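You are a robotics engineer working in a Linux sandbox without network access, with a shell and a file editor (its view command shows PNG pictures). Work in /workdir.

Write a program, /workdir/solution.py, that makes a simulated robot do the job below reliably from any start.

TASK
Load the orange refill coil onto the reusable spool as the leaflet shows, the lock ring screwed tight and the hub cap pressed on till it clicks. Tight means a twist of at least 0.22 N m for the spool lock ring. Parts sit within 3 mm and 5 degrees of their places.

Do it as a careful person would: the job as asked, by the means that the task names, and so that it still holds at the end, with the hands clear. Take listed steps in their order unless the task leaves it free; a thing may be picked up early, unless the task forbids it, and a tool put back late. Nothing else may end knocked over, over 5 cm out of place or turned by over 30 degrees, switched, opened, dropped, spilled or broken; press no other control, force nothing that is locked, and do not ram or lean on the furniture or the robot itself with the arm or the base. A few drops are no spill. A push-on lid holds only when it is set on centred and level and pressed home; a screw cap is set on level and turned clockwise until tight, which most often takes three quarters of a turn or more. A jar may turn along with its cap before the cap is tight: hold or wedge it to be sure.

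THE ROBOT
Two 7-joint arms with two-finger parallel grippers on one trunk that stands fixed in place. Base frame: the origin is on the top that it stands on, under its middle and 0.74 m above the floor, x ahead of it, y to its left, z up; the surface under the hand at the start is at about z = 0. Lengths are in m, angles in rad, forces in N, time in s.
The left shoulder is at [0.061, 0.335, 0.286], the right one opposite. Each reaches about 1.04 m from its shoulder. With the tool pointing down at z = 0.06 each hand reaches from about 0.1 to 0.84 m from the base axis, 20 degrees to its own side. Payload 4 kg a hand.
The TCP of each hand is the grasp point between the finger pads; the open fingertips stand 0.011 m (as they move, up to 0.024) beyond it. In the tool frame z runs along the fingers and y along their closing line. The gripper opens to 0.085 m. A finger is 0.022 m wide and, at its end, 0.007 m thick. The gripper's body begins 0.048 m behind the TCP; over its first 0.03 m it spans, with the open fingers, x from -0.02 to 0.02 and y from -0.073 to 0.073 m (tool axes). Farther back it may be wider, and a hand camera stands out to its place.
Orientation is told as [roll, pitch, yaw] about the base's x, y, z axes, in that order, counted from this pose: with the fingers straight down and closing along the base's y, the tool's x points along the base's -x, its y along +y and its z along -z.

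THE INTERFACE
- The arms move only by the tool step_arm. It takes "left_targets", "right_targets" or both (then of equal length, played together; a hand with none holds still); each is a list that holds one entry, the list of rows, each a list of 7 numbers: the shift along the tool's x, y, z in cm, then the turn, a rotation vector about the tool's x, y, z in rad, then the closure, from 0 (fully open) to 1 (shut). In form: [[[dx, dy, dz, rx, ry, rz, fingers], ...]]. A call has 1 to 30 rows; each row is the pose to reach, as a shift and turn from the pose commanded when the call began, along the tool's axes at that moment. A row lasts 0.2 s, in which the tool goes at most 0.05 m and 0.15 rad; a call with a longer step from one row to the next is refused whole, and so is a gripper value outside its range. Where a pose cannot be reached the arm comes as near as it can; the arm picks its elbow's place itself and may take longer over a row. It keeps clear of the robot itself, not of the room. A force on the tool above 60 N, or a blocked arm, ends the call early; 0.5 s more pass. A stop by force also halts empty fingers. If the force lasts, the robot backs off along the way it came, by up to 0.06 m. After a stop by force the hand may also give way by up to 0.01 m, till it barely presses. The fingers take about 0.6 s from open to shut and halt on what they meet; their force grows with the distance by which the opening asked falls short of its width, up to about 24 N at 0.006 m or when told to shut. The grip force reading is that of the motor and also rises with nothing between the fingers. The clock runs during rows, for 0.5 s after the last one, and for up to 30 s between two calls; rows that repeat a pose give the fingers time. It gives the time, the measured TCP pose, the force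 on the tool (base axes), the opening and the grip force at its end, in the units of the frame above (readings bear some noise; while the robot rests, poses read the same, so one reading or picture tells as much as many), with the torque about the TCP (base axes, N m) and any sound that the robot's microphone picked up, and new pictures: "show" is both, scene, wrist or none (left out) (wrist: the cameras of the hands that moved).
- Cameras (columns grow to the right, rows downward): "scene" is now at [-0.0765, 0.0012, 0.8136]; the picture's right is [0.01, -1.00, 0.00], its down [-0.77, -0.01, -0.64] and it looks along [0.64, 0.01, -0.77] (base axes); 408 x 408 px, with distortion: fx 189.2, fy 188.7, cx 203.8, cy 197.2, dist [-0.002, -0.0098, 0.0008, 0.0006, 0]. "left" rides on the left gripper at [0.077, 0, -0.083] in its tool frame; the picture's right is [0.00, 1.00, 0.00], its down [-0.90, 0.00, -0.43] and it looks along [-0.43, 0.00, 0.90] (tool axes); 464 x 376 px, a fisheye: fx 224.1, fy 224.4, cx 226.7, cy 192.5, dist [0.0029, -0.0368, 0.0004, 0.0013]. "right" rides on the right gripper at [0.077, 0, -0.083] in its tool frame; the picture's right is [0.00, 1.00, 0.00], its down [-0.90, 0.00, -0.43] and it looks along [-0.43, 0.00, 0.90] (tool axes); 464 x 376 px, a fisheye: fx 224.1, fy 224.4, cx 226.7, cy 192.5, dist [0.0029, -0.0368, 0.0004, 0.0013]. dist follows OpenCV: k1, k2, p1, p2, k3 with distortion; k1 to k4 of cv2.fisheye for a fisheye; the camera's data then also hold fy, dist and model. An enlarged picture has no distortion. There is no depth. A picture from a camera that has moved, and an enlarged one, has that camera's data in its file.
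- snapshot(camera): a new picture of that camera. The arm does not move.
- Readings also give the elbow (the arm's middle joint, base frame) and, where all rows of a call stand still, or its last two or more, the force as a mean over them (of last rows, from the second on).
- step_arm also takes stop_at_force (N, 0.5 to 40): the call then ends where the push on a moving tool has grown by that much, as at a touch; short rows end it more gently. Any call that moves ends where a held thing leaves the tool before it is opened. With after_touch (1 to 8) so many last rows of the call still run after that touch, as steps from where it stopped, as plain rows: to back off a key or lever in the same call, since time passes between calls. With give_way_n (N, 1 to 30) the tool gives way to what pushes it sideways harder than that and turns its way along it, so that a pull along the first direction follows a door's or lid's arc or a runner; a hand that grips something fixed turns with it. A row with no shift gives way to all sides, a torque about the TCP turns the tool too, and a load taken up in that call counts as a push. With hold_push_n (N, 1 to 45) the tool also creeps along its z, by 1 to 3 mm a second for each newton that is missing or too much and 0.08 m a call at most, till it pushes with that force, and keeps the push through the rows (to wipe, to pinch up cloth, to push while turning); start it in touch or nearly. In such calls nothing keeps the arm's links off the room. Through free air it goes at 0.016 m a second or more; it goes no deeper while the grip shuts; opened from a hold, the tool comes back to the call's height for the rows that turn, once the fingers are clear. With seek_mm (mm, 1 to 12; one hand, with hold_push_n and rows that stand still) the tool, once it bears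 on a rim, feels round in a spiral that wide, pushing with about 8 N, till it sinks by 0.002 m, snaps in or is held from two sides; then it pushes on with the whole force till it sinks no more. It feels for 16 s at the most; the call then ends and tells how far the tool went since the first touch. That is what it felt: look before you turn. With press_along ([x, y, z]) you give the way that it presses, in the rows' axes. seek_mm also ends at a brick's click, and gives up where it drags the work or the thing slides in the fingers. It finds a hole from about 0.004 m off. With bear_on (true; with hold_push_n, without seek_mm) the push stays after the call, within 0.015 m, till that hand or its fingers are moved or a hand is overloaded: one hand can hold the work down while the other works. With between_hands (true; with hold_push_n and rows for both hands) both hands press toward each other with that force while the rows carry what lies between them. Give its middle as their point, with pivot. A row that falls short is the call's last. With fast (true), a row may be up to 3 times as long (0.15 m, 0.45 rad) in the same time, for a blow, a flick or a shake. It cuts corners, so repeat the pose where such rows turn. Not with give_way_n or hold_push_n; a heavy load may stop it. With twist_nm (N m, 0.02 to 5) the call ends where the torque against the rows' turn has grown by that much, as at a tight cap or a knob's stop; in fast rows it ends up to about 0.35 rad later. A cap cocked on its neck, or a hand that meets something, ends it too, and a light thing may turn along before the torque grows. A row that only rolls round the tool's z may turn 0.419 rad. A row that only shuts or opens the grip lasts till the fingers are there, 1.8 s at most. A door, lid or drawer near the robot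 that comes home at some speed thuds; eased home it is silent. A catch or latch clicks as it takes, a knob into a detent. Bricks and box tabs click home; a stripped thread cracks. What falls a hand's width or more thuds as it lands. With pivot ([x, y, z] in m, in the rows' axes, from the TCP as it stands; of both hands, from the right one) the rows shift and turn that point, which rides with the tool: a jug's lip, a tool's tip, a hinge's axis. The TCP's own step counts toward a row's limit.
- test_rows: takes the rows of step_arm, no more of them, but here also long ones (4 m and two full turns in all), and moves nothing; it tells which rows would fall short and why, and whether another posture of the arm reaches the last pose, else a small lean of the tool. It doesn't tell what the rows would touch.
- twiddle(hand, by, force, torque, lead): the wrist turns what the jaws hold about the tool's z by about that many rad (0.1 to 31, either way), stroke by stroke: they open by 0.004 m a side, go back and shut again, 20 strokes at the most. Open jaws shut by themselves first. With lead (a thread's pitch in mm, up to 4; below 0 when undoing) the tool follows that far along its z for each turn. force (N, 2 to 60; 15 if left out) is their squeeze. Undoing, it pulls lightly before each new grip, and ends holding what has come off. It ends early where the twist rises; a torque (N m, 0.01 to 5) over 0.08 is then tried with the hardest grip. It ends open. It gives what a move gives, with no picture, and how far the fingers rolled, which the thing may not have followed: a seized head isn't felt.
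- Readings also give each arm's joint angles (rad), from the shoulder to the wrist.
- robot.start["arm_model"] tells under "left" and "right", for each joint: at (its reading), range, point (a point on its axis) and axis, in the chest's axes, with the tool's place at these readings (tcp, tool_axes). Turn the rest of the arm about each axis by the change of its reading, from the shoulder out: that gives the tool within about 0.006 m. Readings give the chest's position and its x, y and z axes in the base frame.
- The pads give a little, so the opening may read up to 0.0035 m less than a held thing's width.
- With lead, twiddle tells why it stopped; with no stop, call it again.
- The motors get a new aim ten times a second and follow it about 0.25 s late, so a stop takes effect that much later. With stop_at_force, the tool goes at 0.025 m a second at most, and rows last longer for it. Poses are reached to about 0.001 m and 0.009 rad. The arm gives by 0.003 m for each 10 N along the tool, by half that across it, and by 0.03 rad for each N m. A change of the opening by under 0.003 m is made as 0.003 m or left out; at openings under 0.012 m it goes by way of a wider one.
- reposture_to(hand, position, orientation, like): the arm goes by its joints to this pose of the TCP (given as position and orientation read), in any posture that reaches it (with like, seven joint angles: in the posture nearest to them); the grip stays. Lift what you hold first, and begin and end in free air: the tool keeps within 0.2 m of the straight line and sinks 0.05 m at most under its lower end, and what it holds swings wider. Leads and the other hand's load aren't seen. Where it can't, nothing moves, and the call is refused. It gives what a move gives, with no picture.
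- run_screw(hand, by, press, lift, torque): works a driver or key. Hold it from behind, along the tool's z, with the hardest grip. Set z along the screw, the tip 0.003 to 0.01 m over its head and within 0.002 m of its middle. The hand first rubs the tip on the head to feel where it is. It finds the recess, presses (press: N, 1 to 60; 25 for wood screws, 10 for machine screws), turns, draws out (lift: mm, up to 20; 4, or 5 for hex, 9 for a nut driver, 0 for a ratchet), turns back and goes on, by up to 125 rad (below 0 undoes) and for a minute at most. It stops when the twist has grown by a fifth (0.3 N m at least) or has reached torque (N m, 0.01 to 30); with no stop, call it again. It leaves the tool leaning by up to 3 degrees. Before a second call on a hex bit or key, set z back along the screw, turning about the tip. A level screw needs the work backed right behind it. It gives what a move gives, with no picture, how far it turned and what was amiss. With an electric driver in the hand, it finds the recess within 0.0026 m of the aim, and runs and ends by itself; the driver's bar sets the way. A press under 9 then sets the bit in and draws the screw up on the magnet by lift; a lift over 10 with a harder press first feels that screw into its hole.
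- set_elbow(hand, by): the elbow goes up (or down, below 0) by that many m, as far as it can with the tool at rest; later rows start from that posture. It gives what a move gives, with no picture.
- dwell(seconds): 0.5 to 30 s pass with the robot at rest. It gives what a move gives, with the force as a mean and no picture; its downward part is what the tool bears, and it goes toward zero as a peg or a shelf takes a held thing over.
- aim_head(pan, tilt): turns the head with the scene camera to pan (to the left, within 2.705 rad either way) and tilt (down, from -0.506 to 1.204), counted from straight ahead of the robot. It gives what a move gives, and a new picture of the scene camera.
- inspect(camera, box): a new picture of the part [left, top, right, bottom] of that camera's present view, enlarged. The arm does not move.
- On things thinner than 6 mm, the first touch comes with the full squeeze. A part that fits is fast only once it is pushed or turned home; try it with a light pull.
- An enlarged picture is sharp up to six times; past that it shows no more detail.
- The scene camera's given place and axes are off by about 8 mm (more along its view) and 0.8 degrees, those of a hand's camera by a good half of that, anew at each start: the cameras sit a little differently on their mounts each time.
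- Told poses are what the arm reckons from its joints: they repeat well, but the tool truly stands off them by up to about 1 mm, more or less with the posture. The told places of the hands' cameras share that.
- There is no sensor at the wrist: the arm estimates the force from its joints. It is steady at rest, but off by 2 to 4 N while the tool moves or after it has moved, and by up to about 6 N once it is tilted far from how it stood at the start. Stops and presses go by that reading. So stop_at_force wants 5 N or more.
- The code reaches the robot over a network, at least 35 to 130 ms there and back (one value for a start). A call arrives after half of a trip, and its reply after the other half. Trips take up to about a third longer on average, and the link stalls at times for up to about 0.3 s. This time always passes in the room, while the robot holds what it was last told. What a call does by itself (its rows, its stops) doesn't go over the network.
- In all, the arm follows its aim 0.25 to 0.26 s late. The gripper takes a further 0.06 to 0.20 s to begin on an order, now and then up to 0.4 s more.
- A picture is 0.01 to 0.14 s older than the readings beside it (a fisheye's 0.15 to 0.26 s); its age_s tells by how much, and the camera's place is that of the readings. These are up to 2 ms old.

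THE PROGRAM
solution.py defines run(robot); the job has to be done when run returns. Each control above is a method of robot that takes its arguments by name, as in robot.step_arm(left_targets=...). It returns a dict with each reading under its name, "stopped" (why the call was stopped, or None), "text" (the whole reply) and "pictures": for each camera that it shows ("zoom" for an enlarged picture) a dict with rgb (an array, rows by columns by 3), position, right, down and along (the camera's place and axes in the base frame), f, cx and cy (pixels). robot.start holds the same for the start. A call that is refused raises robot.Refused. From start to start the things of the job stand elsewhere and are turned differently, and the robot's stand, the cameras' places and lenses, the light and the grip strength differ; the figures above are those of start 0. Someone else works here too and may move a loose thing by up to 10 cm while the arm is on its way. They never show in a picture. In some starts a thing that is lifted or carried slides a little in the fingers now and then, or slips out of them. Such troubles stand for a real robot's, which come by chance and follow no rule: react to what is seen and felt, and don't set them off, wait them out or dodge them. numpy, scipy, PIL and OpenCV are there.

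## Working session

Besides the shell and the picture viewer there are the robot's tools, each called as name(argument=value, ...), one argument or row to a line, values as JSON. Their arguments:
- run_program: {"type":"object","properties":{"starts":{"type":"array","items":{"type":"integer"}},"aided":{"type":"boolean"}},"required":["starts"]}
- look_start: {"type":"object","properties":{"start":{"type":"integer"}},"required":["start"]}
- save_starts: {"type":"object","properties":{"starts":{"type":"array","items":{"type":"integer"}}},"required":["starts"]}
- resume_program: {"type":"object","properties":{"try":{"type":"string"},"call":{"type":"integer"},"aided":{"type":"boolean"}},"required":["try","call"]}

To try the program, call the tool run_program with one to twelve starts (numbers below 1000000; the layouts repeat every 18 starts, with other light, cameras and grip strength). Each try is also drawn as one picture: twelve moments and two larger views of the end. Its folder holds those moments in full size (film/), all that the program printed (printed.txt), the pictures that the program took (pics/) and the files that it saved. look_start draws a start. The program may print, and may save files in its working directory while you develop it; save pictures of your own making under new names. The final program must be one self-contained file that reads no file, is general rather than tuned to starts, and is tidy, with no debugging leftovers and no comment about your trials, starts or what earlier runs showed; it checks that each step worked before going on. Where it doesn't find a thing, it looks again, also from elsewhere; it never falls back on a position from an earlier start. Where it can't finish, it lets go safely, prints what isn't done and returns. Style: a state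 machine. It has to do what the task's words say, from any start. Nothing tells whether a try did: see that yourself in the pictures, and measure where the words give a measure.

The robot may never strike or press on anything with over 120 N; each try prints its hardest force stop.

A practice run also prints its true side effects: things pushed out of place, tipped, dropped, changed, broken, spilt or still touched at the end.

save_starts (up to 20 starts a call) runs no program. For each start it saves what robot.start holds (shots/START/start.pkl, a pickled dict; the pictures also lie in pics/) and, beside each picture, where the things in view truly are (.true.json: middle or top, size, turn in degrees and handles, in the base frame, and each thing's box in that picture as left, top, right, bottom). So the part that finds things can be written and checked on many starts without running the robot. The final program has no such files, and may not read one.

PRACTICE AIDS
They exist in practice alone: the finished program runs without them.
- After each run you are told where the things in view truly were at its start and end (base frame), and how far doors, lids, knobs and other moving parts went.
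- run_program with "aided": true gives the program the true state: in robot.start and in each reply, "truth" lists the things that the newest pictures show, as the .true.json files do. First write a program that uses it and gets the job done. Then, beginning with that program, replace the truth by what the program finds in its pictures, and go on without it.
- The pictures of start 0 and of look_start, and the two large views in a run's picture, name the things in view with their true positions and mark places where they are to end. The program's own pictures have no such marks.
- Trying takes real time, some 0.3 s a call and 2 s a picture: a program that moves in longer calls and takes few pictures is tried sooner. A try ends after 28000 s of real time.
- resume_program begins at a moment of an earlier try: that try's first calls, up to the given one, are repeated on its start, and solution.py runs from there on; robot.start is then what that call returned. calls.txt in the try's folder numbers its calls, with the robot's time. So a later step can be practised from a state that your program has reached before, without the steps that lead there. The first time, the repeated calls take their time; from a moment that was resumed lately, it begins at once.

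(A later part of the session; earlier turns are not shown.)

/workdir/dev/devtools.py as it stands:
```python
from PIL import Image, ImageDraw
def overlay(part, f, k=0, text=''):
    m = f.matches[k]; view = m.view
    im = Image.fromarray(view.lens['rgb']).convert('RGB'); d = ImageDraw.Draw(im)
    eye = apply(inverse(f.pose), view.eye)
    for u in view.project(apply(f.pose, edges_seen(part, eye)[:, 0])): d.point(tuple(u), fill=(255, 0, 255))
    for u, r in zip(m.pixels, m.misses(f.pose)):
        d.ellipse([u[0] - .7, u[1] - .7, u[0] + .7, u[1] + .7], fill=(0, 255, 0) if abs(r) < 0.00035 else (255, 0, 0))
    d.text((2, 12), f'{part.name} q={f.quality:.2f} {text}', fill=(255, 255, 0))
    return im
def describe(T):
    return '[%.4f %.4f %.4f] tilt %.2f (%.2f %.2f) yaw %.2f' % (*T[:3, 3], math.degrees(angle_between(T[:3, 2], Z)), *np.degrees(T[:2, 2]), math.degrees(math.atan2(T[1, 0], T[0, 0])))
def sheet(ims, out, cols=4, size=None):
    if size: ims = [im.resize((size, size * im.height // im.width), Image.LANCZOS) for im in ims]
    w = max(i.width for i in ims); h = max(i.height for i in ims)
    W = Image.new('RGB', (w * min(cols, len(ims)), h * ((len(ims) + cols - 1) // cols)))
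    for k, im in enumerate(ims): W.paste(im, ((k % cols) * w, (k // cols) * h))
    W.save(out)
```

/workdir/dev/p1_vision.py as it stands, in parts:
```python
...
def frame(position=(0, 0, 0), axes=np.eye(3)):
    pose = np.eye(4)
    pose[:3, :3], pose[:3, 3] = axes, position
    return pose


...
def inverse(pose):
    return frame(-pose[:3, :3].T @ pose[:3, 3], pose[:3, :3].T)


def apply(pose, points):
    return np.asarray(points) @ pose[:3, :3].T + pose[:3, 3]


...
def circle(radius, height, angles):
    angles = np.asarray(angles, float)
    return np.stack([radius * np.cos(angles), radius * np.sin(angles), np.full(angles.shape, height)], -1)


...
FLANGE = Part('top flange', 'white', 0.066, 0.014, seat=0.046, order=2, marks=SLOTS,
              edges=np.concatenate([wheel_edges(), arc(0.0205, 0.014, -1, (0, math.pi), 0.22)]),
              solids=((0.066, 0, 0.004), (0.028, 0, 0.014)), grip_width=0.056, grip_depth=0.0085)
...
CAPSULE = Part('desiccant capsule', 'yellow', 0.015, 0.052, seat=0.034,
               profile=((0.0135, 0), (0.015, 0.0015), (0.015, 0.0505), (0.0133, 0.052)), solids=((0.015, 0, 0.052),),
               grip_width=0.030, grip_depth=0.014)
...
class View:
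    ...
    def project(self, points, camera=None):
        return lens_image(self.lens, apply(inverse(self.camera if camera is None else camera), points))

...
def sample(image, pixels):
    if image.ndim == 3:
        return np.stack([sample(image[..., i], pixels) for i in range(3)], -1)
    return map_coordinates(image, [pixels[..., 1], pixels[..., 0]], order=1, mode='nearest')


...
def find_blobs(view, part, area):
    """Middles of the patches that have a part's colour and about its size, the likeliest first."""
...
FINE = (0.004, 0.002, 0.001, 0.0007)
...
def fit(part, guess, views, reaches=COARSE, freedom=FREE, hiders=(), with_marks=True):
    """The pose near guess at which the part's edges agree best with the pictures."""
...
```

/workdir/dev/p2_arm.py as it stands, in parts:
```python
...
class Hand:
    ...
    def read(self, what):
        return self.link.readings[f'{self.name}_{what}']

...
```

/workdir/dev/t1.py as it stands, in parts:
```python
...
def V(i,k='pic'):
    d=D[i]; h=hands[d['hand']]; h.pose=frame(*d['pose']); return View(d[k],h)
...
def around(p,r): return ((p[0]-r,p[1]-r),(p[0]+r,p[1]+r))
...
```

```bash
cd /workdir; ls runs/007_start0 runs/007_start0/film; cat runs/007_start0/printed.txt | cut -c1-260
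```

```text
runs/007_start0:
calls.txt
film
film.png
fits.pkl
fits.png
pics
printed.txt
solution.py

runs/007_start0/film:
00_0s.png
01_7s.png
02_15s.png
03_30s.png
04_37s.png
05_51s.png
06_57s.png
07_70s.png
08_76s.png
09_88s.png
10_96s.png
11_104s.png
  1 step_ l t=3.2 [0.4195, 0.44, 0.2995] [0.0, -0.002, 1.002] F [0.6, -1.7, 0.6] T [0.37, 0.05, -0.15] w 0.0851 q3 -0.2 q7 2.4 ez 0.70  
  2 step_ r t=6.0 [0.4196, -0.4396, 0.2999] [0.002, -0.003, -1.002] F [0.1, -0.1, 0.0] T [0.17, 0.05, -0.05] w 0.0851 q3 -0.9 q7 2.2 ez 0.69  
  6 step_ l t=11.2 [0.5093, 0.0521, 0.1496] [0.0, 0.001, 0.902] F [1.1, 0.2, -0.8] T [0.13, 0.08, -0.16] w 0.0851 q3 -0.3 q7 1.5 ez 0.61  
  8 step_ l t=14.9 [0.5116, 0.0318, 0.1499] [0.0, -0.001, 2.497] F [0.4, 0.3, -0.2] T [0.21, 0.14, 0.03] w 0.0851 q3 0.1 q7 0.1 ez 0.61  
  10 step_ l t=18.6 [0.5078, 0.0311, 0.1503] [0.002, -0.002, -2.187] F [1.7, 0.4, 0.3] T [0.14, 0.14, -0.12] w 0.0851 q3 0.5 q7 -1.2 ez 0.60  
  12 step_ l t=21.2 [0.4497, 0.0178, 0.1404] [0.0, -0.002, -2.984] F [0.9, 1.3, -1.1] T [0.11, 0.0, 0.01] w 0.0851 q3 0.3 q7 -0.6 ez 0.63  
# calibrated left [0.5104 0.0295 0.0090] tilt 0.00 (-0.00 0.00) yaw 0.03 0.0001 [ 0.0792 -0.002  -0.0838]
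  14 step_ l t=25.4 [0.4202, 0.4403, 0.3002] [-0.002, -0.002, -2.983] F [1.4, -1.1, 1.2] T [0.42, 0.29, -0.12] w 0.0851 q3 0.6 q7 0.3 ez 0.70  
  15 step_ r t=29.6 [0.5104, 0.0296, 0.1498] [0.002, -0.004, -0.904] F [0.2, -1.0, -1.0] T [0.24, 0.07, 0.06] w 0.0851 q3 -0.7 q7 1.2 ez 0.56  
    TRUE filament refill coil [0.537, -0.13, 0.03] yaw -84.0 tilt 0 [0.009, 0.051]
  17 step_ r t=33.3 [0.5063, 0.0275, 0.1493] [0.002, 0.0, -2.501] F [0.2, 0.7, 0.9] T [-0.12, 0.11, 0.07] w 0.0851 q3 -0.3 q7 -0.2 ez 0.59  
    TRUE filament refill coil [0.537, -0.13, 0.03] yaw -84.0 tilt 0 [0.009, 0.051]
  19 step_ r t=37.0 [0.5082, 0.0347, 0.1499] [0.004, 0.004, 2.185] F [0.8, 0.6, -0.2] T [-0.16, 0.2, 0.08] w 0.0851 q3 0.1 q7 -1.6 ez 0.59  
    TRUE filament refill coil [0.537, -0.13, 0.03] yaw -84.0 tilt 0 [0.009, 0.051]
  21 step_ r t=39.5 [0.456, 0.0421, 0.1398] [0.0, 0.002, 2.983] F [-0.4, 0.2, 0.0] T [0.04, -0.2, 0.05] w 0.0851 q3 -0.1 q7 -1.0 ez 0.61  
    TRUE filament refill coil [0.537, -0.13, 0.03] yaw -84.0 tilt 0 [0.009, 0.051]
# calibrated right [0.5103 0.0300 0.0090] tilt 0.00 (-0.00 -0.00) yaw -0.19 0.0002 [ 0.0757  0.0048 -0.0729]
  23 step_ r t=44.1 [0.4204, -0.4399, 0.2999] [0.002, 0.0, 2.984] F [0.6, 0.4, 0.4] T [-0.07, 0.15, 0.03] w 0.0851 q3 0.1 q7 0.2 ez 0.70  
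  24 step_ l t=45.5 [0.4202, 0.44, 0.3002] [-0.002, -0.002, -2.983] F [1.3, -1.1, 1.3] T [0.42, 0.28, -0.11] w 0.0851 q3 0.6 q7 0.3 ez 0.70  
  25 step_ r t=46.9 [0.4204, -0.4401, 0.2999] [0.002, 0.0, 2.983] F [0.4, 0.3, 0.4] T [-0.05, 0.12, 0.02] w 0.0851 q3 0.1 q7 0.2 ez 0.70  
# overview refill coil [array([ 0.545, -0.128]), array([ 0.546, -0.115])]
# overview top flange [array([ 0.572, -0.136]), array([0.592, 0.204])]
# overview lock ring [array([ 0.507, -0.315]), array([0.567, 0.319])]
# overview desiccant capsule [array([ 0.561, -0.344])]
# overview hub cap [array([ 0.505, -0.313]), array([0.565, 0.318])]
  28 step_ r t=50.8 [0.5457, -0.1278, 0.16] [0.0, 0.002, 2.984] F [-0.1, 0.7, 1.0] T [-0.01, -0.07, -0.05] w 0.0851 q3 -0.0 q7 -0.6 ez 0.62  
    TRUE filament refill coil [0.537, -0.13, 0.03] yaw -84.0 tilt 0 [0.009, 0.051]
# found refill coil [0.5377 -0.1301 0.0094] tilt 0.45 (-0.44 0.07) yaw 65.48 q 0.87 [0]
# grip 0.0544 0.0206 0.029 0.0649 1.0131
  31 step_ r t=54.3 [0.5092, -0.0974, 0.1018] [0.009, 0.005, -2.438] F [0.9, 0.9, 0.6] T [-0.1, 0.11, -0.13] w 0.0428 q3 -0.2 q7 0.0 ez 0.61  
    TRUE filament refill coil [0.537, -0.13, 0.03] yaw -84.0 tilt 0 [0.009, 0.051]
# again refill coil [0.5369 -0.1295 0.0093] tilt 0.47 (-0.23 -0.41) yaw 65.42 q 0.88 [1]
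  33 step_ r t=56.8 [0.5094, -0.0976, 0.062] [0.002, 0.009, -2.438] F [0.8, 0.8, 0.4] T [-0.15, 0.19, 0.05] w 0.0428 q3 -0.2 q7 0.0 ez 0.59 {'stop_at_force': 10} 
  34 step_ r t=58.1 [0.5093, -0.0975, 0.0622] [0.0, 0.009, -2.438] F [-0.8, 1.7, 1.4] T [-0.24, 0.15, -0.05] w 0.0272 q3 -0.2 q7 0.0 ez 0.59  
  35 step_ r t=59.5 [0.5092, -0.0978, 0.082] [-0.002, 0.009, -2.438] F [1.3, -0.4, -2.9] T [0.1, 0.26, -0.06] w 0.0272 q3 -0.2 q7 0.1 ez 0.60  
    TRUE filament refill coil [0.537, -0.13, 0.05] yaw -84.0 tilt 0 [0.029, 0.071]
# held refill coil [0.5372 -0.1292 0.0286] tilt 0.68 (-0.07 -0.68) yaw 66.17 q 0.83 [2]
#    grip change [0.0007 -0.0002 -0.0004] tilt 0.20 (-0.13 -0.15) yaw 0.76
  37 step_ r t=62.6 [0.468, 0.0264, 0.1473] [0.007, -0.002, -1.506] F [0.3, 0.0, -2.4] T [-0.04, 0.16, 0.12] w 0.0272 q3 -0.5 q7 0.6 ez 0.60  
    TRUE filament refill coil [0.511, 0.029, 0.115] yaw -30.0 tilt 1 [0.094, 0.137]
# held refill coil [0.5105 0.0296 0.0948] tilt 0.54 (-0.17 0.51) yaw 119.74 q 0.80 [3]
#    grip change [-0.0000 -0.0001 0.0005] tilt 0.39 (0.38 -0.08) yaw 0.17
  39 step_ r t=63.8 [0.468, 0.0261, 0.1468] [0.005, 0.007, -1.506] F [-0.3, 0.6, -2.2] T [-0.03, 0.12, 0.09] w 0.0272 q3 -0.5 q7 0.6 ez 0.60  
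  40 step_ r t=64.7 [0.4679, 0.0262, 0.1482] [0.005, 0.007, -1.506] F [0.7, 0.2, -2.5] T [-0.08, 0.39, -0.01] w 0.0272 q3 -0.5 q7 0.6 ez 0.60  
  41 step_ r t=65.7 [0.4678, 0.0261, 0.147] [0.005, 0.007, -1.506] F [0.1, -0.1, -1.1] T [-0.01, 0.21, 0.12] w 0.0272 q3 -0.5 q7 0.6 ez 0.60  
  42 step_ r t=66.7 [0.4689, 0.0261, 0.1485] [0.005, 0.007, -1.506] F [1.0, 0.1, -1.9] T [-0.08, 0.32, 0.12] w 0.0272 q3 -0.5 q7 0.6 ez 0.60  
  43 step_ r t=70.1 [0.468, 0.0259, 0.1095] [0.003, 0.007, -1.506] F [0.8, 0.9, -1.6] T [-0.03, 0.27, -0.02] w 0.0272 q3 -0.5 q7 0.6 ez 0.58 {'stop_at_force': 12} 
  44 step_ r t=71.5 [0.4686, 0.0264, 0.1058] [0.007, 0.009, -1.506] F [-1.0, 0.0, 2.8] T [-0.08, 0.03, 0.11] w 0.0272 q3 -0.5 q7 0.6 ez 0.58 {'stop_at_force': 12} 
  45 step_ r t=72.7 [0.4686, 0.0264, 0.1058] [0.009, 0.009, -1.506] F [-3.0, -2.2, 9.6] T [-0.1, 0.04, 0.1] w 0.0272 q3 -0.5 q7 0.6 ez 0.58 {'stop_at_force': 12} 
  46 step_ r t=73.9 [0.4685, 0.0265, 0.1057] [0.011, 0.009, -1.506] F [-5.1, -4.0, 16.2] T [-0.13, 0.05, 0.07] w 0.0272 q3 -0.5 q7 0.6 ez 0.58 {'stop_at_force': 12} 
  47 step_ r t=75.0 [0.4685, 0.0266, 0.1057] [0.014, 0.009, -1.508] F [-7.3, -5.9, 23.1] T [-0.18, 0.0, 0.0] w 0.0272 q3 -0.5 q7 0.6 ez 0.58 {'stop_at_force': 12} 
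  48 step_ r t=76.2 [0.4684, 0.0266, 0.1055] [0.018, 0.01, -1.508] F [-9.9, -8.0, 30.2] T [-0.28, -0.09, -0.17] w 0.0272 q3 -0.5 q7 0.6 ez 0.58 {'stop_at_force': 12} 
  49 dwell l t=77.3 [0.4201, 0.44, 0.3004] [-0.002, 0.0, -2.983] F [1.4, -1.1, 1.3] T [0.39, 0.29, -0.16] w 0.0851 q3 0.6 q7 0.3 ez 0.70 {'seconds': 0.5} 
  49 dwell r t=77.3 [0.4684, 0.0266, 0.1055] [0.019, 0.009, -1.508] F [-9.9, -8.2, 30.1] T [-0.26, -0.12, -0.14] w 0.0272 q3 -0.5 q7 0.6 ez 0.58 {'seconds': 0.5} 
    TRUE filament refill coil [0.511, 0.03, 0.074] yaw -30.0 tilt 0 [0.052, 0.095]
# held refill coil [0.5109 0.0306 0.0528] tilt 0.42 (0.02 -0.42) yaw 119.61 q 0.77 [4]
#    grip change [0.0004 0.0004 -0.0007] tilt 0.87 (-0.64 -0.60) yaw -0.01
  51 step_ r t=78.6 [0.4767, 0.027, 0.1013] [0.042, 0.009, -1.507] F [8.4, -0.4, 18.6] T [-0.06, -0.42, -0.07] w 0.038 q3 -0.5 q7 0.6 ez 0.58  
  52 step_ r t=80.4 [0.4668, 0.0264, 0.16] [0.005, 0.005, -1.499] F [1.9, 0.1, -0.3] T [-0.01, 0.29, 0.19] w 0.0325 q3 -0.5 q7 0.7 ez 0.60  
  53 step_ r t=82.1 [0.5103, 0.0298, 0.18] [0.0, 0.002, -1.499] F [1.0, -0.8, 0.3] T [0.04, 0.13, -0.05] w 0.0851 q3 -0.5 q7 0.7 ez 0.59  
    TRUE filament refill coil [0.51, 0.03, 0.034] yaw -30.0 tilt 0 [0.013, 0.055]
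# spool spool body [0.5101 0.0301 0.0090] tilt 0.00 (-0.00 -0.00) yaw -0.19 q 0.99 [5]
# seated refill coil [0.5099 0.0314 0.0142] tilt 0.93 (0.09 -0.93) yaw 119.40 q 0.81 [6]
#    off seat [0.0015 -0.0003 0.0012] tilt 0.93 (-0.85 0.38) yaw -0.41
  55 step_ l t=83.6 [0.4202, 0.4399, 0.3002] [-0.002, -0.002, -2.983] F [1.4, -1.1, 1.3] T [0.38, 0.28, -0.15] w 0.0851 q3 0.6 q7 0.3 ez 0.70  
  56 step_ r t=87.6 [0.4222, -0.4404, 0.3001] [0.0, 0.0, -1.499] F [0.7, 1.1, 0.7] T [-0.1, 0.18, 0.11] w 0.0851 q3 -0.5 q7 1.8 ez 0.70  
  57 step_ r t=88.6 [0.4203, -0.44, 0.3001] [0.0, 0.0, -1.508] F [0.2, 0.2, 1.9] T [-0.08, 0.0, -0.14] w 0.0851 q3 -0.5 q7 1.8 ez 0.70  
# overview top flange [array([0.592, 0.204])]
# overview lock ring [array([ 0.507, -0.315]), array([0.567, 0.319])]
# overview desiccant capsule [array([ 0.561, -0.344])]
# overview hub cap [array([ 0.505, -0.313]), array([0.565, 0.318])]
  60 step_ l t=92.3 [0.5919, 0.2036, 0.1594] [-0.002, -0.002, -2.984] F [1.3, 0.9, 0.7] T [0.01, 0.25, -0.07] w 0.0851 q3 0.5 q7 -0.1 ez 0.60  
    TRUE spool top flange [0.588, 0.199, 0.022] yaw -180.0 tilt 5 [0.007, 0.037]
# found top flange [0.5886 0.1990 0.0150] tilt 5.31 (2.43 -4.71) yaw 89.87 q 0.82 [7]
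# grip 0.078 0.0229 0.0098 -0.2315 1.3364
  63 step_ l t=96.0 [0.5911, 0.1938, 0.0798] [-0.023, -0.093, 2.273] F [0.9, -0.6, 1.6] T [0.12, 0.04, -0.23] w 0.0724 q3 0.2 q7 0.7 ez 0.57  
    TRUE spool top flange [0.588, 0.199, 0.022] yaw -180.0 tilt 5 [0.007, 0.037]
# again top flange [0.5885 0.1985 0.0151] tilt 5.27 (2.37 -4.70) yaw 89.88 q 0.86 [8]
  65 step_ l t=98.5 [0.5892, 0.1961, 0.0398] [-0.023, -0.093, 2.274] F [1.2, -0.9, 3.6] T [0.28, 0.02, -0.19] w 0.0724 q3 0.2 q7 0.7 ez 0.55 {'stop_at_force': 10} 
  66 step_ l t=99.9 [0.5892, 0.1961, 0.0399] [-0.023, -0.093, 2.274] F [1.2, -0.8, 3.9] T [0.27, 0.05, -0.14] w 0.056 q3 0.2 q7 0.7 ez 0.55  
  67 step_ l t=101.3 [0.5906, 0.1944, 0.0597] [-0.023, -0.092, 2.272] F [-1.0, -0.5, -0.6] T [0.22, -0.22, -0.15] w 0.056 q3 0.2 q7 0.7 ez 0.56  
    TRUE spool top flange [0.589, 0.196, 0.042] yaw -180.0 tilt 5 [0.026, 0.057]
# held top flange [0.5893 0.1966 0.0349] tilt 5.13 (2.89 -4.23) yaw 89.74 q 0.73 [9]
#    grip change [-0.0002 0.0006 0.0001] tilt 0.72 (0.44 -0.57) yaw -0.04
  69 step_ l t=104.0 [0.5442, 0.099, 0.1245] [-0.044, -0.023, -3.097] F [1.7, -0.8, 0.3] T [0.4, 0.26, -0.1] w 0.0 q3 0.4 q7 -0.3 ez 0.59  ['stopped in row 11 (left hand): the held thing left the tool; the commanded pose is now the measured one']
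Traceback (most recent call last):
  File "solution.py", line 956, in run
    job.run()
    ~~~~~~~^^
  File "solution.py", line 692, in run
    state = state()
  File "solution.py", line 830, in carry
    hand.travel(goal, height=goal[2, 3] + 0.005, step=0.025)
    ~~~~~~~~~~~^^^^^^^^^^^^^^^^^^^^^^^^^^^^^^^^^^^^^^^^^^^^^
  File "solution.py", line 630, in travel
    self.go(raised(self.aim), raised(goal), goal, step=step, within=within)
    ~~~~~~~^^^^^^^^^^^^^^^^^^^^^^^^^^^^^^^^^^^^^^^^^^^^^^^^^^^^^^^^^^^^^^^^
  File "solution.py", line 618, in go
    raise Setback(f'the {self.name} hand did not get where it was sent')
<run_path>.Setback: the left hand did not get where it was sent
```

```bash
cd /workdir; cat runs/006_start6/printed.txt | cut -c1-240; cat runs/006_start6/solution.py | tail -60
```

```text
[ 0.549  -0.2045  0.12  ] 4.1 [0.5487, -0.2048, 0.1196] [0.0, 0.003, 0.0] F [-1.2, 1.8, -2.1] T [-0.29, -0.27, 0.21] w 0.0851 0.0 None []
[ 0.5493 -0.2045  0.12  ] 4.8 [0.5485, -0.2048, 0.1196] [0.0, 0.0, 0.0] F [-0.4, 0.4, -1.8] T [-0.04, -0.27, 0.17] w 0.0851 0.0 None []
[ 0.5496 -0.2045  0.12  ] 5.6 [0.5494, -0.2048, 0.1199] [0.0, 0.002, 0.0] F [1.0, 0.5, -2.4] T [-0.06, -0.01, 0.18] w 0.0851 0.0 None []
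[ 0.5499 -0.2045  0.12  ] 6.3 [0.5493, -0.2048, 0.1201] [0.0, 0.0, 0.0] F [0.9, 0.4, -2.3] T [-0.04, -0.03, 0.17] w 0.0851 0.1 None []
[ 0.5502 -0.2045  0.12  ] 7.0 [0.5501, -0.2049, 0.12] [0.0, 0.0, 0.0] F [0.3, 0.2, -2.6] T [-0.06, -0.15, 0.09] w 0.0851 0.1 None []
[ 0.5505 -0.2045  0.12  ] 7.8 [0.55, -0.2049, 0.1202] [0.0, 0.0, 0.0] F [0.7, 0.1, -2.4] T [-0.05, -0.08, 0.09] w 0.0851 0.0 None []
[ 0.5508 -0.2045  0.12  ] 8.5 [0.55, -0.2049, 0.1202] [0.0, 0.0, 0.0] F [0.6, 0.2, -2.4] T [-0.05, -0.09, 0.08] w 0.0851 0.0 None []
[ 0.5505 -0.2045  0.12  ] 9.3 [0.5506, -0.2049, 0.1202] [0.0, 0.0, 0.0] F [-0.6, -0.1, -2.6] T [-0.02, -0.16, 0.06] w 0.0851 0.0 None []
[ 0.5502 -0.2045  0.12  ] 10.0 [0.5497, -0.2048, 0.1204] [0.0, 0.0, 0.0] F [-0.5, 0.3, -1.0] T [-0.01, -0.16, 0.03] w 0.0851 0.0 None []
[ 0.5499 -0.2045  0.12  ] 10.8 [0.55, -0.2049, 0.1202] [0.0, 0.0, 0.0] F [0.2, 1.4, -1.3] T [-0.15, -0.09, 0.04] w 0.0851 0.0 None []
[ 0.5496 -0.2045  0.12  ] 11.5 [0.5491, -0.2049, 0.1201] [0.0, 0.0, 0.0] F [0.1, -0.6, -1.2] T [0.12, -0.05, 0.05] w 0.0851 0.1 None []
[ 0.5493 -0.2045  0.12  ] 12.2 [0.5493, -0.2049, 0.1202] [0.0, 0.0, 0.0] F [0.3, -0.6, -1.4] T [0.13, -0.01, 0.04] w 0.0851 0.0 None []
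[ 0.549  -0.2045  0.12  ] 13.0 [0.5492, -0.2049, 0.1201] [0.0, 0.0, 0.0] F [0.2, -0.7, -1.2] T [0.15, -0.04, 0.04] w 0.0851 0.1 None []
rot 13.7 [0.5492, -0.2049, 0.1201] [0.0, 0.0, 0.0] F [0.2, -0.6, -1.3] T [0.14, -0.02, 0.05] w 0.0851 0.1 None []
rot 14.5 [0.5487, -0.2042, 0.1202] [0.007, 0.0, 0.008] F [-1.2, 1.2, -1.2] T [-0.13, -0.24, -0.02] w 0.0851 0.1 None []
rot 15.2 [0.549, -0.2044, 0.1203] [0.005, 0.0, 0.007] F [-1.3, 0.8, -1.1] T [-0.1, -0.28, -0.06] w 0.0851 0.1 None []
rot 15.9 [0.5489, -0.2044, 0.1203] [0.014, -0.002, 0.007] F [-1.3, 1.6, -0.9] T [-0.18, -0.29, -0.05] w 0.0851 0.0 None []
g 0.2 17.8 [0.549, -0.2048, 0.1201] [0.0, 0.0, -0.002] F [0.6, 2.0, -2.5] T [-0.35, -0.05, 0.0] w 0.068 0.0 None []
g 0.5 19.0 [0.549, -0.2048, 0.12] [0.0, 0.0, -0.002] F [0.4, 1.8, -2.3] T [-0.34, -0.08, 0.0] w 0.0419 0.0 None []
g 0.8 19.9 [0.549, -0.2048, 0.12] [0.0, 0.0, -0.002] F [0.4, 2.0, -2.4] T [-0.35, -0.09, 0.0] w 0.0173 0.0 None []
g 0.45 21.0 [0.549, -0.2048, 0.12] [0.0, 0.0, -0.002] F [0.4, 1.9, -2.4] T [-0.35, -0.09, 0.0] w 0.0472 0.1 None []
down 22.8 [0.5492, -0.2048, 0.0606] [0.0, 0.002, -0.002] F [-0.2, 0.5, -1.2] T [-0.08, -0.05, 0.05] w 0.0472 0.0 None []
grip 24.5 [0.5489, -0.2047, 0.0609] [0.0, 0.002, -0.002] F [-1.6, 1.1, -1.4] T [-0.08, -0.1, 0.19] w 0.0269 36.6 None []
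   TRUE {'name': 'filament refill coil', 'centre': [0.55, -0.162, 0.03], 'size': [0.113, 0.113, 0.042], 'yaw': 160.0, 'tilt': 0, 'foot_top_z': [0.009, 0.051]}
up 27.1 [0.5488, -0.2047, 0.161] [-0.003, 0.002, -0.002] F [-0.1, 0.1, -4.2] T [-0.08, 0.0, 0.04] w 0.0269 36.9 None []
   TRUE {'name': 'filament refill coil', 'centre': [0.55, -0.162, 0.13], 'size': [0.113, 0.113, 0.042], 'yaw': 160.0, 'tilt': 0, 'foot_top_z': [0.109, 0.151]}
over 31.1 [0.5093, -0.0128, 0.161] [0.0, 0.0, -0.002] F [-0.1, 1.1, -4.4] T [-0.13, -0.08, 0.04] w 0.0269 36.5 None []
   TRUE {'name': 'filament refill coil', 'centre': [0.51, 0.03, 0.13], 'size': [0.113, 0.113, 0.042], 'yaw': 160.0, 'tilt': 0, 'foot_top_z': [0.109, 0.151]}
stopped stopped in row 14 (right hand): the force on the tool changed by as much as was asked; the commanded pose now lies on the row's line, as far along as the tool got
lower 39.5 [0.5097, -0.0129, 0.1031] [0.0, 0.0, -0.002] F [-1.6, 0.3, -5.3] T [-0.11, -0.28, -0.02] w 0.0269 37.1 stopped in row 14 (right hand): the force on the tool changed by as much as was asked; the commanded pose now lies on the row'
   TRUE {'name': 'filament refill coil', 'centre': [0.511, 0.03, 0.072], 'size': [0.113, 0.113, 0.042], 'yaw': 160.0, 'tilt': 0, 'foot_top_z': [0.051, 0.094]}
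   TRUE {'name': 'reusable spool body', 'centre': [0.51, 0.03, 0.048], 'size': [0.132, 0.132, 0.078], 'yaw': 90.0, 'tilt': 0, 'foot_top_z': [0.009, 0.087]}
dwell 40.6 [0.5097, -0.013, 0.1033] [0.0, 0.0, -0.002] F [-1.7, 0.4, -5.2] T [-0.12, -0.28, -0.03] w 0.0269 36.6 None []
open 41.7 [0.5101, -0.0143, 0.1041] [0.0, 0.0, -0.002] F [-0.8, 1.4, -2.2] T [0.0, -0.08, -0.05] w 0.0333 0.3 None []
   TRUE {'name': 'filament refill coil', 'centre': [0.51, 0.032, 0.034], 'size': [0.113, 0.113, 0.042], 'yaw': 157.0, 'tilt': 0, 'foot_top_z': [0.013, 0.055]}
   TRUE {'name': 'reusable spool body', 'centre': [0.51, 0.031, 0.048], 'size': [0.132, 0.132, 0.078], 'yaw': 90.0, 'tilt': 0, 'foot_top_z': [0.009, 0.087]}
up 43.9 [0.5097, -0.0147, 0.1839] [0.0, -0.002, -0.002] F [0.6, 0.9, -3.3] T [-0.13, -0.16, -0.04] w 0.0333 0.1 None []
   TRUE {'name': 'filament refill coil', 'centre': [0.51, 0.032, 0.034], 'size': [0.113, 0.113, 0.042], 'yaw': 157.0, 'tilt': 0, 'foot_top_z': [0.013, 0.055]}
   TRUE {'name': 'reusable spool body', 'centre': [0.51, 0.031, 0.048], 'size': [0.132, 0.132, 0.078], 'yaw': 90.0, 'tilt': 0, 'foot_top_z': [0.009, 0.087]}
    uv = project(pic, pts)
    c = project(pic, P)
    h = np.abs(uv - c).max()
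    box = [int(c[0] - h), int(c[1] - h), int(c[0] + h + 1), int(c[1] + h + 1)]
    try:
        return robot.inspect(camera=cam, box=box)
    except robot.Refused as e:
        print('refused', box, e)

def rd(r, h, tag=''):
    extra = [l for l in r['text'].split('\n') if not any(l.startswith(k) for k in ('time_s', 'left_', 'right_', 'chest', 'head', 'left joints', 'right joints'))]
    print(tag, r['time_s'], r[h + '_position'], r[h + '_orientation'], 'F', r[h + '_force'], 'T', r[h + '_wrist_torque'], 'w', r[h + '_grip_width'], r[h + '_gripper_force'], r['stopped'], extra)
def truth(robot, names):
    r = robot.snapshot(camera='scene')
    for t in r['truth']:
        if any(n in t['name'] for n in names): print('   TRUE', t)
def run(robot):
    b = Bot(robot)
    T = {t['name']: np.array(t['centre']) for t in robot.start['truth']}
    b.move('left', [0.42, 0.42, 0.3])
    h = 'right'
    C = T['filament refill coil']; B = T['reusable spool body']
    p = np.array([C[0], C[1] - 0.0425, 0.12])
    rd(b.move(h, p, rpy2R([0, 0, 0])), h, str(p))
    for k in range(6):
        p = p + [0.0003, 0, 0]
        rd(b.move(h, p), h, str(p))
    for k in range(6):
        p = p - [0.0003, 0, 0]
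        rd(b.move(h, p), h, str(p))
    for k in range(4):
        rd(b.move(h, p, rpy2R([0.003 * (k + 1), 0, 0.003 * (k + 1)])), h, 'rot')
    b.move(h, p, rpy2R([0, 0, 0]))
    for g in (0.2, 0.5, 0.8, 0.45):
        rd(b.move(h, p, grip=g), h, f'g {g}')
    p[2] = 0.051 - 0.014 + 0.024
    rd(b.move(h, p, step=0.01), h, 'down')
    rd(b.move(h, p, grip=1.0, hold=3, show='wrist'), h, 'grip')
    truth(robot, ['coil'])
    p[2] += 0.10
    rd(b.move(h, p, step=0.015, hold=3, show='wrist'), h, 'up')
    truth(robot, ['coil'])
    p[:2] = B[0], B[1] - 0.0425
    rd(b.move(h, p, step=0.015, hold=3, show='wrist'), h, 'over')
    truth(robot, ['coil'])
    b.move('left', [B[0] + 0.0, B[1] + 0.16, 0.14], rpy2R([0, 0, 0]))
    b.move('left', [B[0] + 0.0, B[1] + 0.16, 0.14], rpy2R([0, 0, -0.5]))
    p[2] = 0.065
    rd(b.move(h, p, step=0.005, stop_at_force=6, show='wrist'), h, 'lower')
    truth(robot, ['coil', 'body'])
    rd(robot.dwell(seconds=0.5), h, 'dwell')
    p, R = b.cmd[h]
    w = b.last[h + '_grip_width']
    b.last = robot.step_arm(right_targets=[[[0, -0.1, 0, 0, 0, 0, 1 - (w + 0.002) / 0.085], [0, -0.2, 0, 0, 0, 0, 1 - (w + 0.006) / 0.085], [0, -0.2, 0, 0, 0, 0, 1 - (w + 0.006) / 0.085]]], show='wrist')
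    b.grip[h] = 1 - (w + 0.006) / 0.085
    rd(b.last, h, 'open')
    truth(robot, ['coil', 'body'])
    b.cmd[h] = b.pose(h)
    rd(b.move(h, b.cmd[h][0] + [0, 0, 0.08], step=0.01, show='wrist'), h, 'up')
    truth(robot, ['coil', 'body'])
```

View /workdir/runs/007_start0/fits.png

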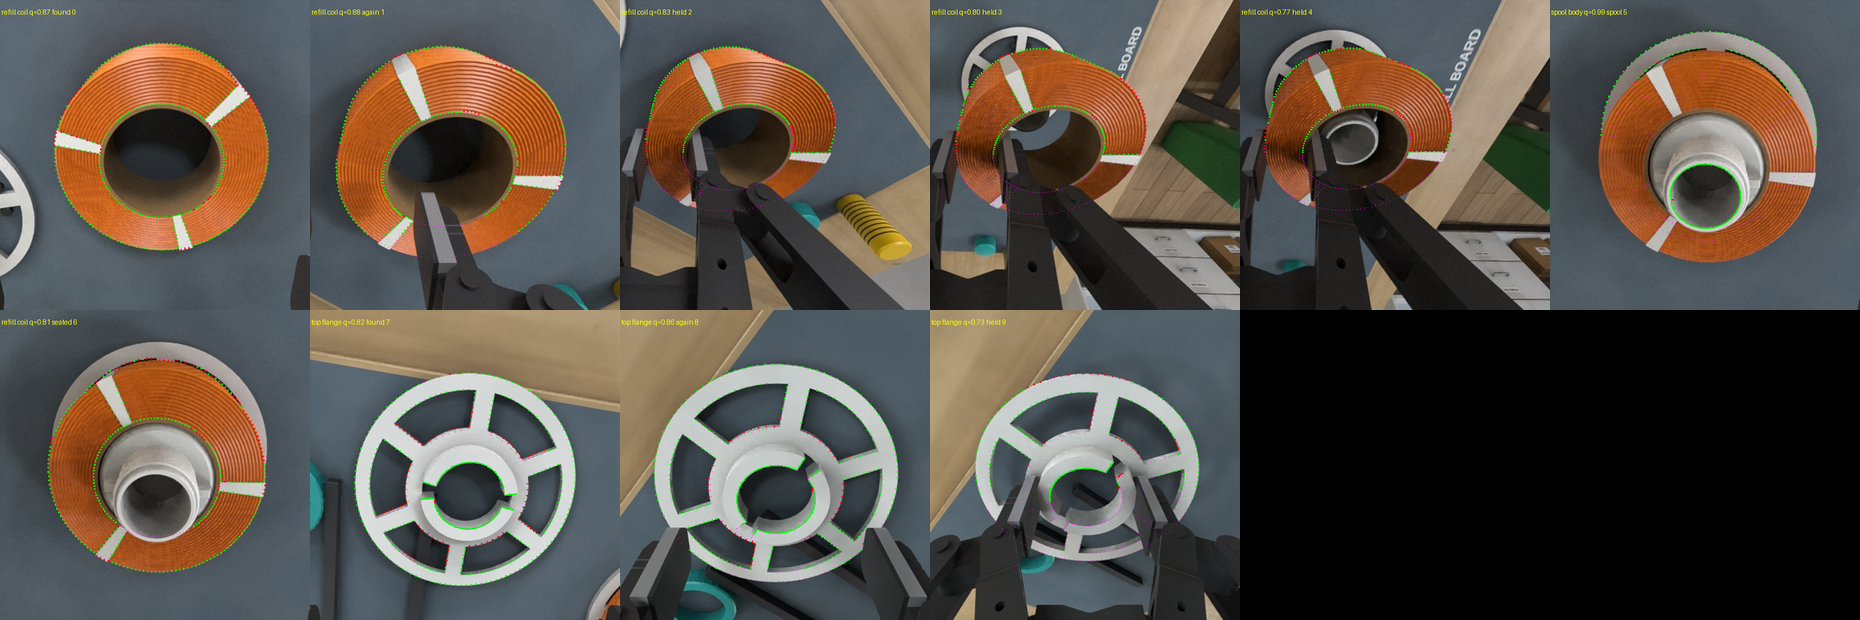

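View /workdir/runs/007_start0/film.png

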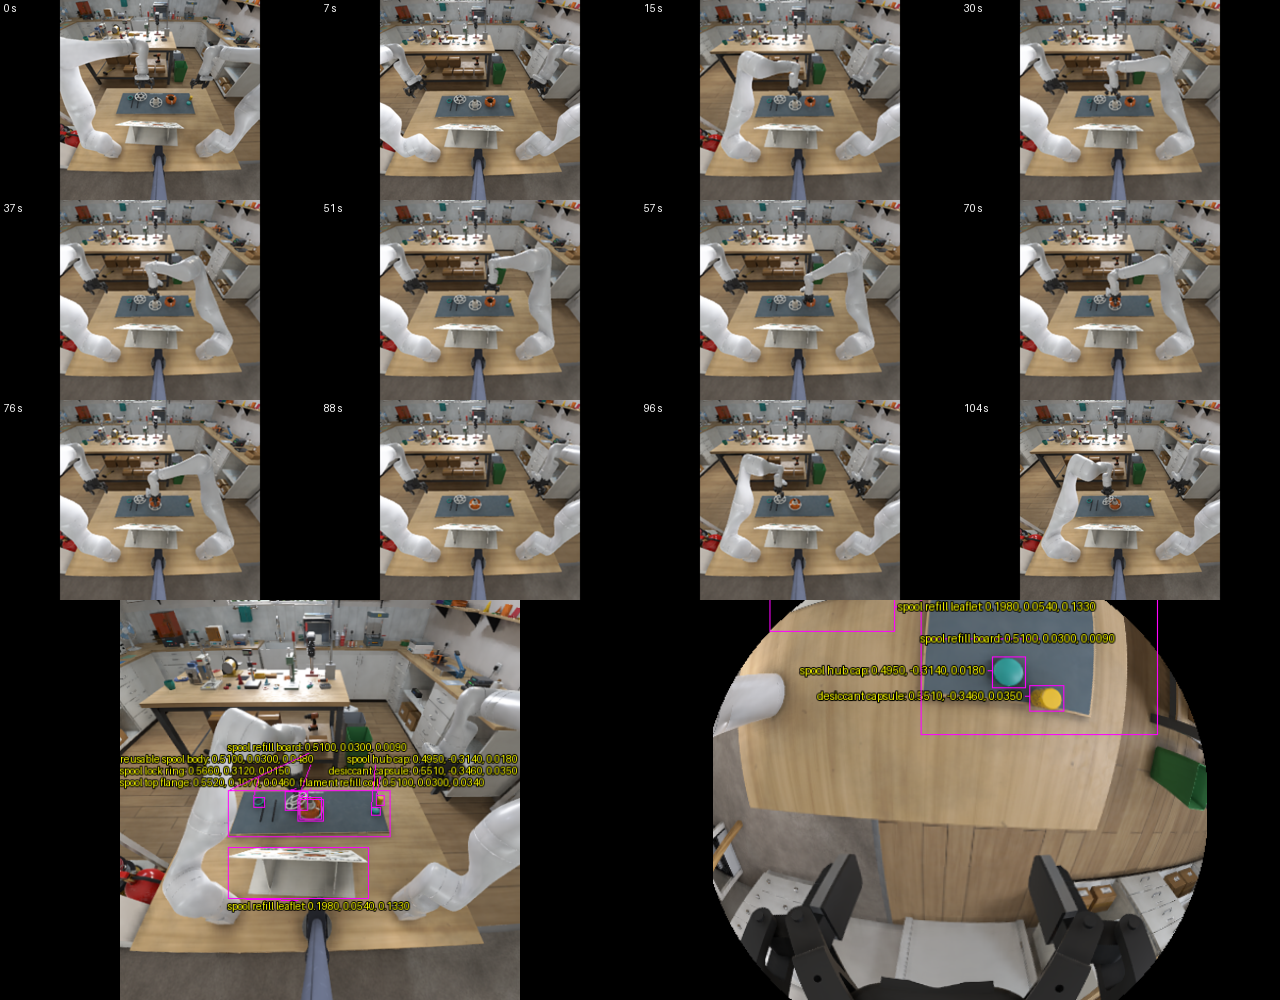

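```bash
cd /workdir; ls runs/007_start0/pics | head -60; cat runs/007_start0/calls.txt | head -12; ls runs/005_start6/pics | wc -l; ls runs/005_start6; cat dev/t1.py; cat dev/mont.py; ls shots/13/pics; python3 - <<'E'
import json
for s in (13,14,9):
    for t in json.load(open(f'/workdir/shots/{s}/pics/000_scene.true.json')):
        if 'caps' in t['name'] or 'cap' in t['name']: print(s,t)
E
```

```text
000_left.json
000_left.png
000_right.json
000_right.png
000_scene.json
000_scene.png
004_scene.json
004_scene.png
005_zoom.json
005_zoom.png
006_zoom.json
006_zoom.png
008_zoom.json
008_zoom.png
011_zoom.json
011_zoom.png
013_zoom.json
013_zoom.png
016_zoom.json
016_zoom.png
020_zoom.json
020_zoom.png
022_zoom.json
022_zoom.png
025_zoom.json
025_zoom.png
027_zoom.json
027_zoom.png
032_zoom.json
032_zoom.png
033_zoom.json
033_zoom.png
036_right.json
036_right.png
037_zoom.json
037_zoom.png
039_zoom.json
039_zoom.png
044_zoom.json
044_zoom.png
047_zoom.json
047_zoom.png
061_zoom.json
061_zoom.png
066_zoom.json
066_zoom.png
071_zoom.json
071_zoom.png
072_zoom.json
072_zoom.png
074_left.json
074_left.png
075_zoom.json
075_zoom.png
078_zoom.json
078_zoom.png
083_zoom.json
083_zoom.png
1 3.2 s step_arm
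2 6.0 s step_arm
3 7.1 s aim_head
4 7.2 s inspect
5 7.2 s inspect
6 11.2 s step_arm
7 11.3 s inspect
8 14.9 s step_arm
9 15.0 s inspect
10 18.6 s step_arm
11 18.7 s inspect
12 21.2 s step_arm
122
calls.txt
data.pkl
film
film.png
pics
printed.txt
solution.py
exec(open('p1_vision.py').read()); exec(open('devtools.py').read())
import pickle,time
np.set_printoptions(precision=4,suppress=True,linewidth=200)
D=pickle.load(open('../runs/005_start6/data.pkl','rb'))
a=math.asin(0.43)
class H:
    def __init__(s): s.mount=frame((0.077,0,-0.083),np.array([[0,1,0],[-np.cos(a),0,-np.sin(a)],[-np.sin(a),0,np.cos(a)]]).T); s.width=0.085
hands={'left':H(),'right':H()}
def V(i,k='pic'):
    d=D[i]; h=hands[d['hand']]; h.pose=frame(*d['pose']); return View(d[k],h)
ims=[]
def around(p,r): return ((p[0]-r,p[1]-r),(p[0]+r,p[1]+r))
for hn,idx in(('left',[0,1,2,4]),('right',[12,14,15,16])):
    fits=[];t=time.time()
    for i in idx:
        v=V(i); w=find_wheels(V(i,'wide'),around((0.51,0.03),0.04))
        g=w[0]
        if fits: g=g@spin(-round(math.atan2(*(fits[0].pose[:3,:3].T@g[:3,0])[1::-1])/(math.pi/3))*math.pi/3)
        f=fit(BODY,g,[v]); fits.append(f); print(i,describe(g),'->',describe(f.pose),f.quality); 
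        if i in(0,4): ims.append(overlay(BODY,f))
    b0=frame((0.51,0.03,0.009))@spin(math.atan2(fits[0].pose[1,0],fits[0].pose[0,0]))
    b,e=calibrate(hands[hn],fits,b0); b=best_turn(BODY,b,[V(i) for i in idx],np.radians([0,60,120])); print(describe(b),e,hands[hn].mount[:3,3],time.time()-t)
for part,idx in((FLANGE,[6,7,8]),(RING,[9,10,11]),(COIL,[20,21,22]),(CAP,[23,24,25]),(CAPSULE,[26,27,28])):
    for i in idx:
        t=time.time(); w=V(i,'wide'); p=D[i]['pose'][0]
        g=find_wheels(w,around(p,0.1))[0] if part is FLANGE else frame(find_blobs(w,part,around(p,0.1))[0]-Z*part.height/2)
        f=fit_marked(part,g,[V(i)]); print(part.name,describe(g),'->',describe(f.pose),round(f.quality,2),round(time.time()-t,2))
    f=fit(part,f.pose,[V(i) for i in idx],FINE); print('   joint',describe(f.pose),f.quality,[np.round(1000*np.median(m.misses(f.pose)),3) for m in f.matches]); ims.append(overlay(part,f,0)); ims.append(overlay(part,f,1))
sheet(ims,'../pics/m.png')
import sys
from PIL import Image, ImageDraw
def mont(files, out, cols=3, size=None, label=True):
    ims=[Image.open(f).convert('RGB') for f in files]
    if size: ims=[im.resize((size,int(size*im.height/im.width)),Image.LANCZOS) for im in ims]
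    w=max(i.width for i in ims); h=max(i.height for i in ims)
    rows=(len(ims)+cols-1)//cols
    W=Image.new('RGB',(w*min(cols,len(ims)),h*rows))
    d=ImageDraw.Draw(W)
    for k,(im,f) in enumerate(zip(ims,files)):
        W.paste(im,((k%cols)*w,(k//cols)*h))
        if label: d.text(((k%cols)*w+2,(k//cols)*h+2),'/'.join(f.split('/')[-3::2]),fill=(255,255,0))
    W.save(out)
if __name__=='__main__':
    out,cols,size=sys.argv[1],int(sys.argv[2]),int(sys.argv[3])
    mont(sys.argv[4:],out,cols,size or None)
000_left.json
000_left.png
000_left.true.json
000_right.json
000_right.png
000_right.true.json
000_scene.json
000_scene.png
000_scene.true.jsonTraceback (most recent call last):
  File "<stdin>", line 4, in <module>
TypeError: string indices must be integers, not 'str'
```

```bash
cd /workdir; python3 - <<'E'
import json,pickle
from PIL import Image
for s in (13,14,9):
    d=json.load(open(f'/workdir/shots/{s}/pics/000_scene.true.json'))
    ts=d if isinstance(d,list) else [v for v in d.values() if isinstance(v,list)][0]
    for t in ts:
        if 'cap' in t['name']: print(s,t)
D=pickle.load(open('runs/005_start6/data.pkl','rb'))
ims=[Image.fromarray(D[i]['pic']['rgb']) for i in (26,27,28,23,24,9)]+[Image.open(f'runs/007_start0/pics/{k}_zoom.png').convert('RGB') for k in ('005','006')]
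W=Image.new('RGB',(4*410,2*410))
for k,im in enumerate(ims): W.paste(im,((k%4)*410,(k//4)*410))
W.save('pics/m.png')
E
```

```text
13 {'name': 'desiccant capsule', 'centre': [0.57, -0.354, 0.015], 'size': [0.03, 0.03, 0.052], 'yaw': 0.0, 'tilt': 90, 'foot_top_z': [-0.005, 0.035], 'box': [285, 202, 298, 209]}
13 {'name': 'spool hub cap', 'centre': [0.469, -0.307, 0.018], 'size': [0.043, 0.043, 0.018], 'yaw': 11.0, 'tilt': 0, 'foot_top_z': [0.009, 0.027], 'box': [279, 218, 290, 229]}
14 {'name': 'desiccant capsule', 'centre': [0.54, -0.413, 0.015], 'size': [0.03, 0.03, 0.052], 'yaw': -5.0, 'tilt': 90, 'foot_top_z': [-0.002, 0.032], 'box': [284, 189, 298, 196]}
14 {'name': 'spool hub cap', 'centre': [0.463, -0.368, 0.016], 'size': [0.043, 0.043, 0.018], 'yaw': 173.0, 'tilt': 20, 'foot_top_z': [-0.001, 0.032], 'box': [280, 202, 291, 212]}
9 {'name': 'desiccant capsule', 'centre': [0.471, -0.378, 0.026], 'size': [0.03, 0.03, 0.052], 'yaw': 69.0, 'tilt': 0, 'foot_top_z': [0.0, 0.052], 'box': [286, 164, 296, 175]}
9 {'name': 'spool hub cap', 'centre': [0.564, -0.342, 0.018], 'size': [0.043, 0.043, 0.018], 'yaw': -150.0, 'tilt': 0, 'foot_top_z': [0.009, 0.027], 'box': [275, 150, 285, 159]}
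```

View /workdir/pics/m.png

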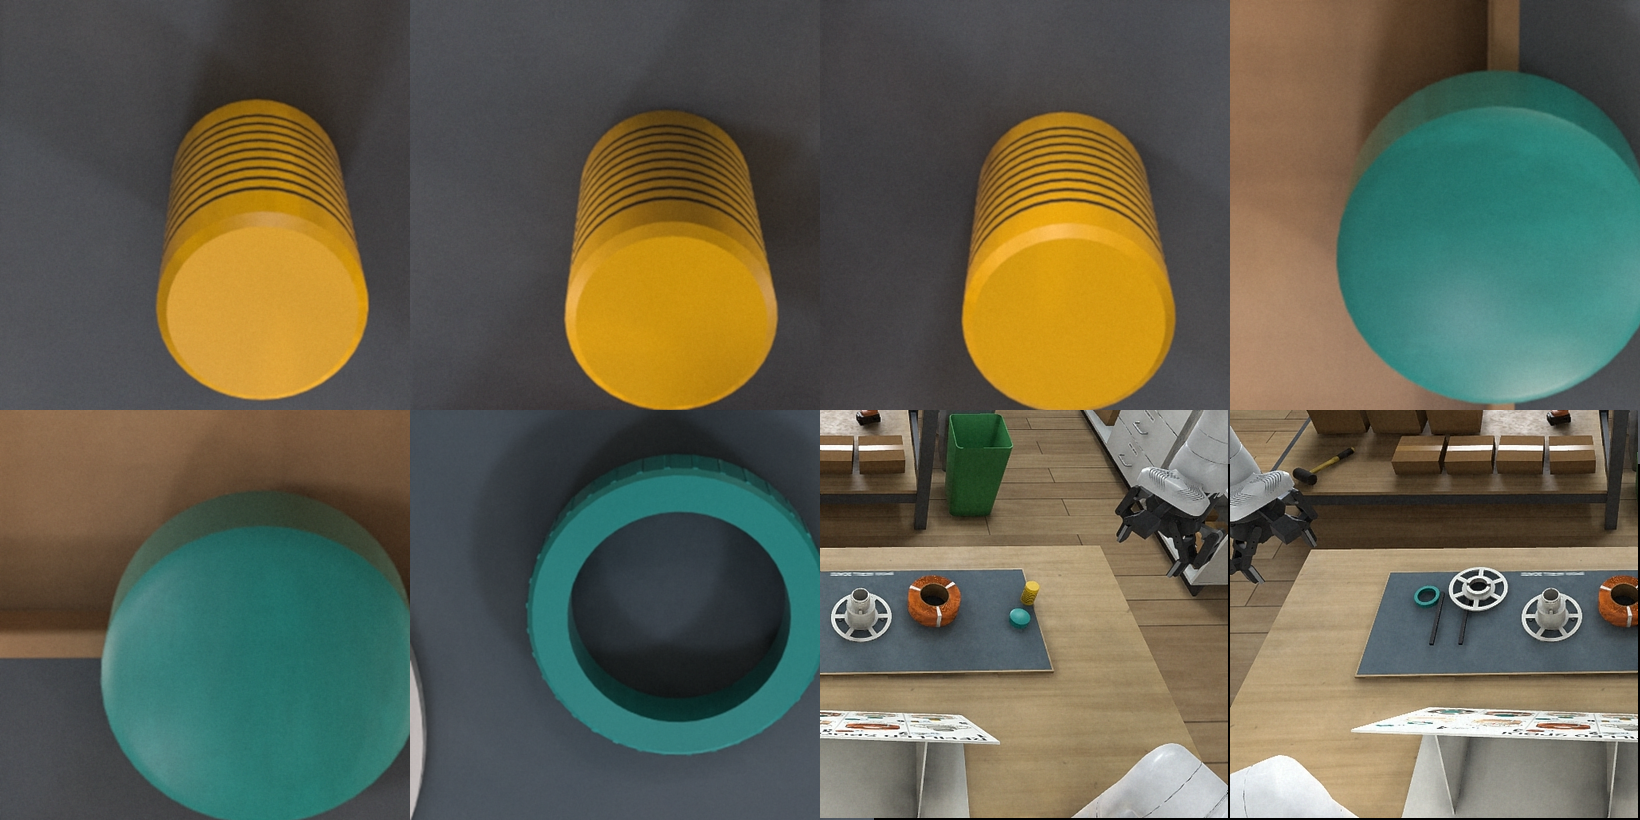

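```bash
cd /workdir/dev; cat > t2.py <<'E'
exec(open('t1.py').read().split("for part,idx in((FLANGE")[0])
vs=[V(i) for i in (26,27,28)]
w=V(26,'wide'); g=frame(find_blobs(w,CAPSULE,around(D[26]['pose'][0],0.1))[0]-Z*0.026)
f=fit(CAPSULE,g,vs[:1]); f=fit(CAPSULE,f.pose,vs,FINE); print(describe(f.pose),f.quality)
zs=np.arange(0,0.052,0.00025)
for v in vs:
    e=apply(inverse(f.pose),v.eye); a=math.atan2(e[1],e[0])
    prof=np.array([sample(v.rgb[...,0],v.project(apply(f.pose,circle(0.015,z,a+np.linspace(-.3,.3,7))))).mean() for z in zs])
    from scipy.signal import find_peaks
    print(np.round(1000*zs[find_peaks(-prof,prominence=12)[0]],2))
E
python3 t2.py | tail -4
```

```text
[0.5341 -0.2674 0.0090] tilt 0.09 (0.04 -0.08) yaw -1.60 0.9854166666666667
[10.25 14.25 18.25 22.25 26.25 30.25 34.25 38.25 42.25]
[ 9.75 13.75 17.75 21.75 25.75 29.75 33.75 37.75 42.  ]
[ 9.75 13.75 17.75 21.75 25.75 29.75 33.75 37.75 41.75]
```

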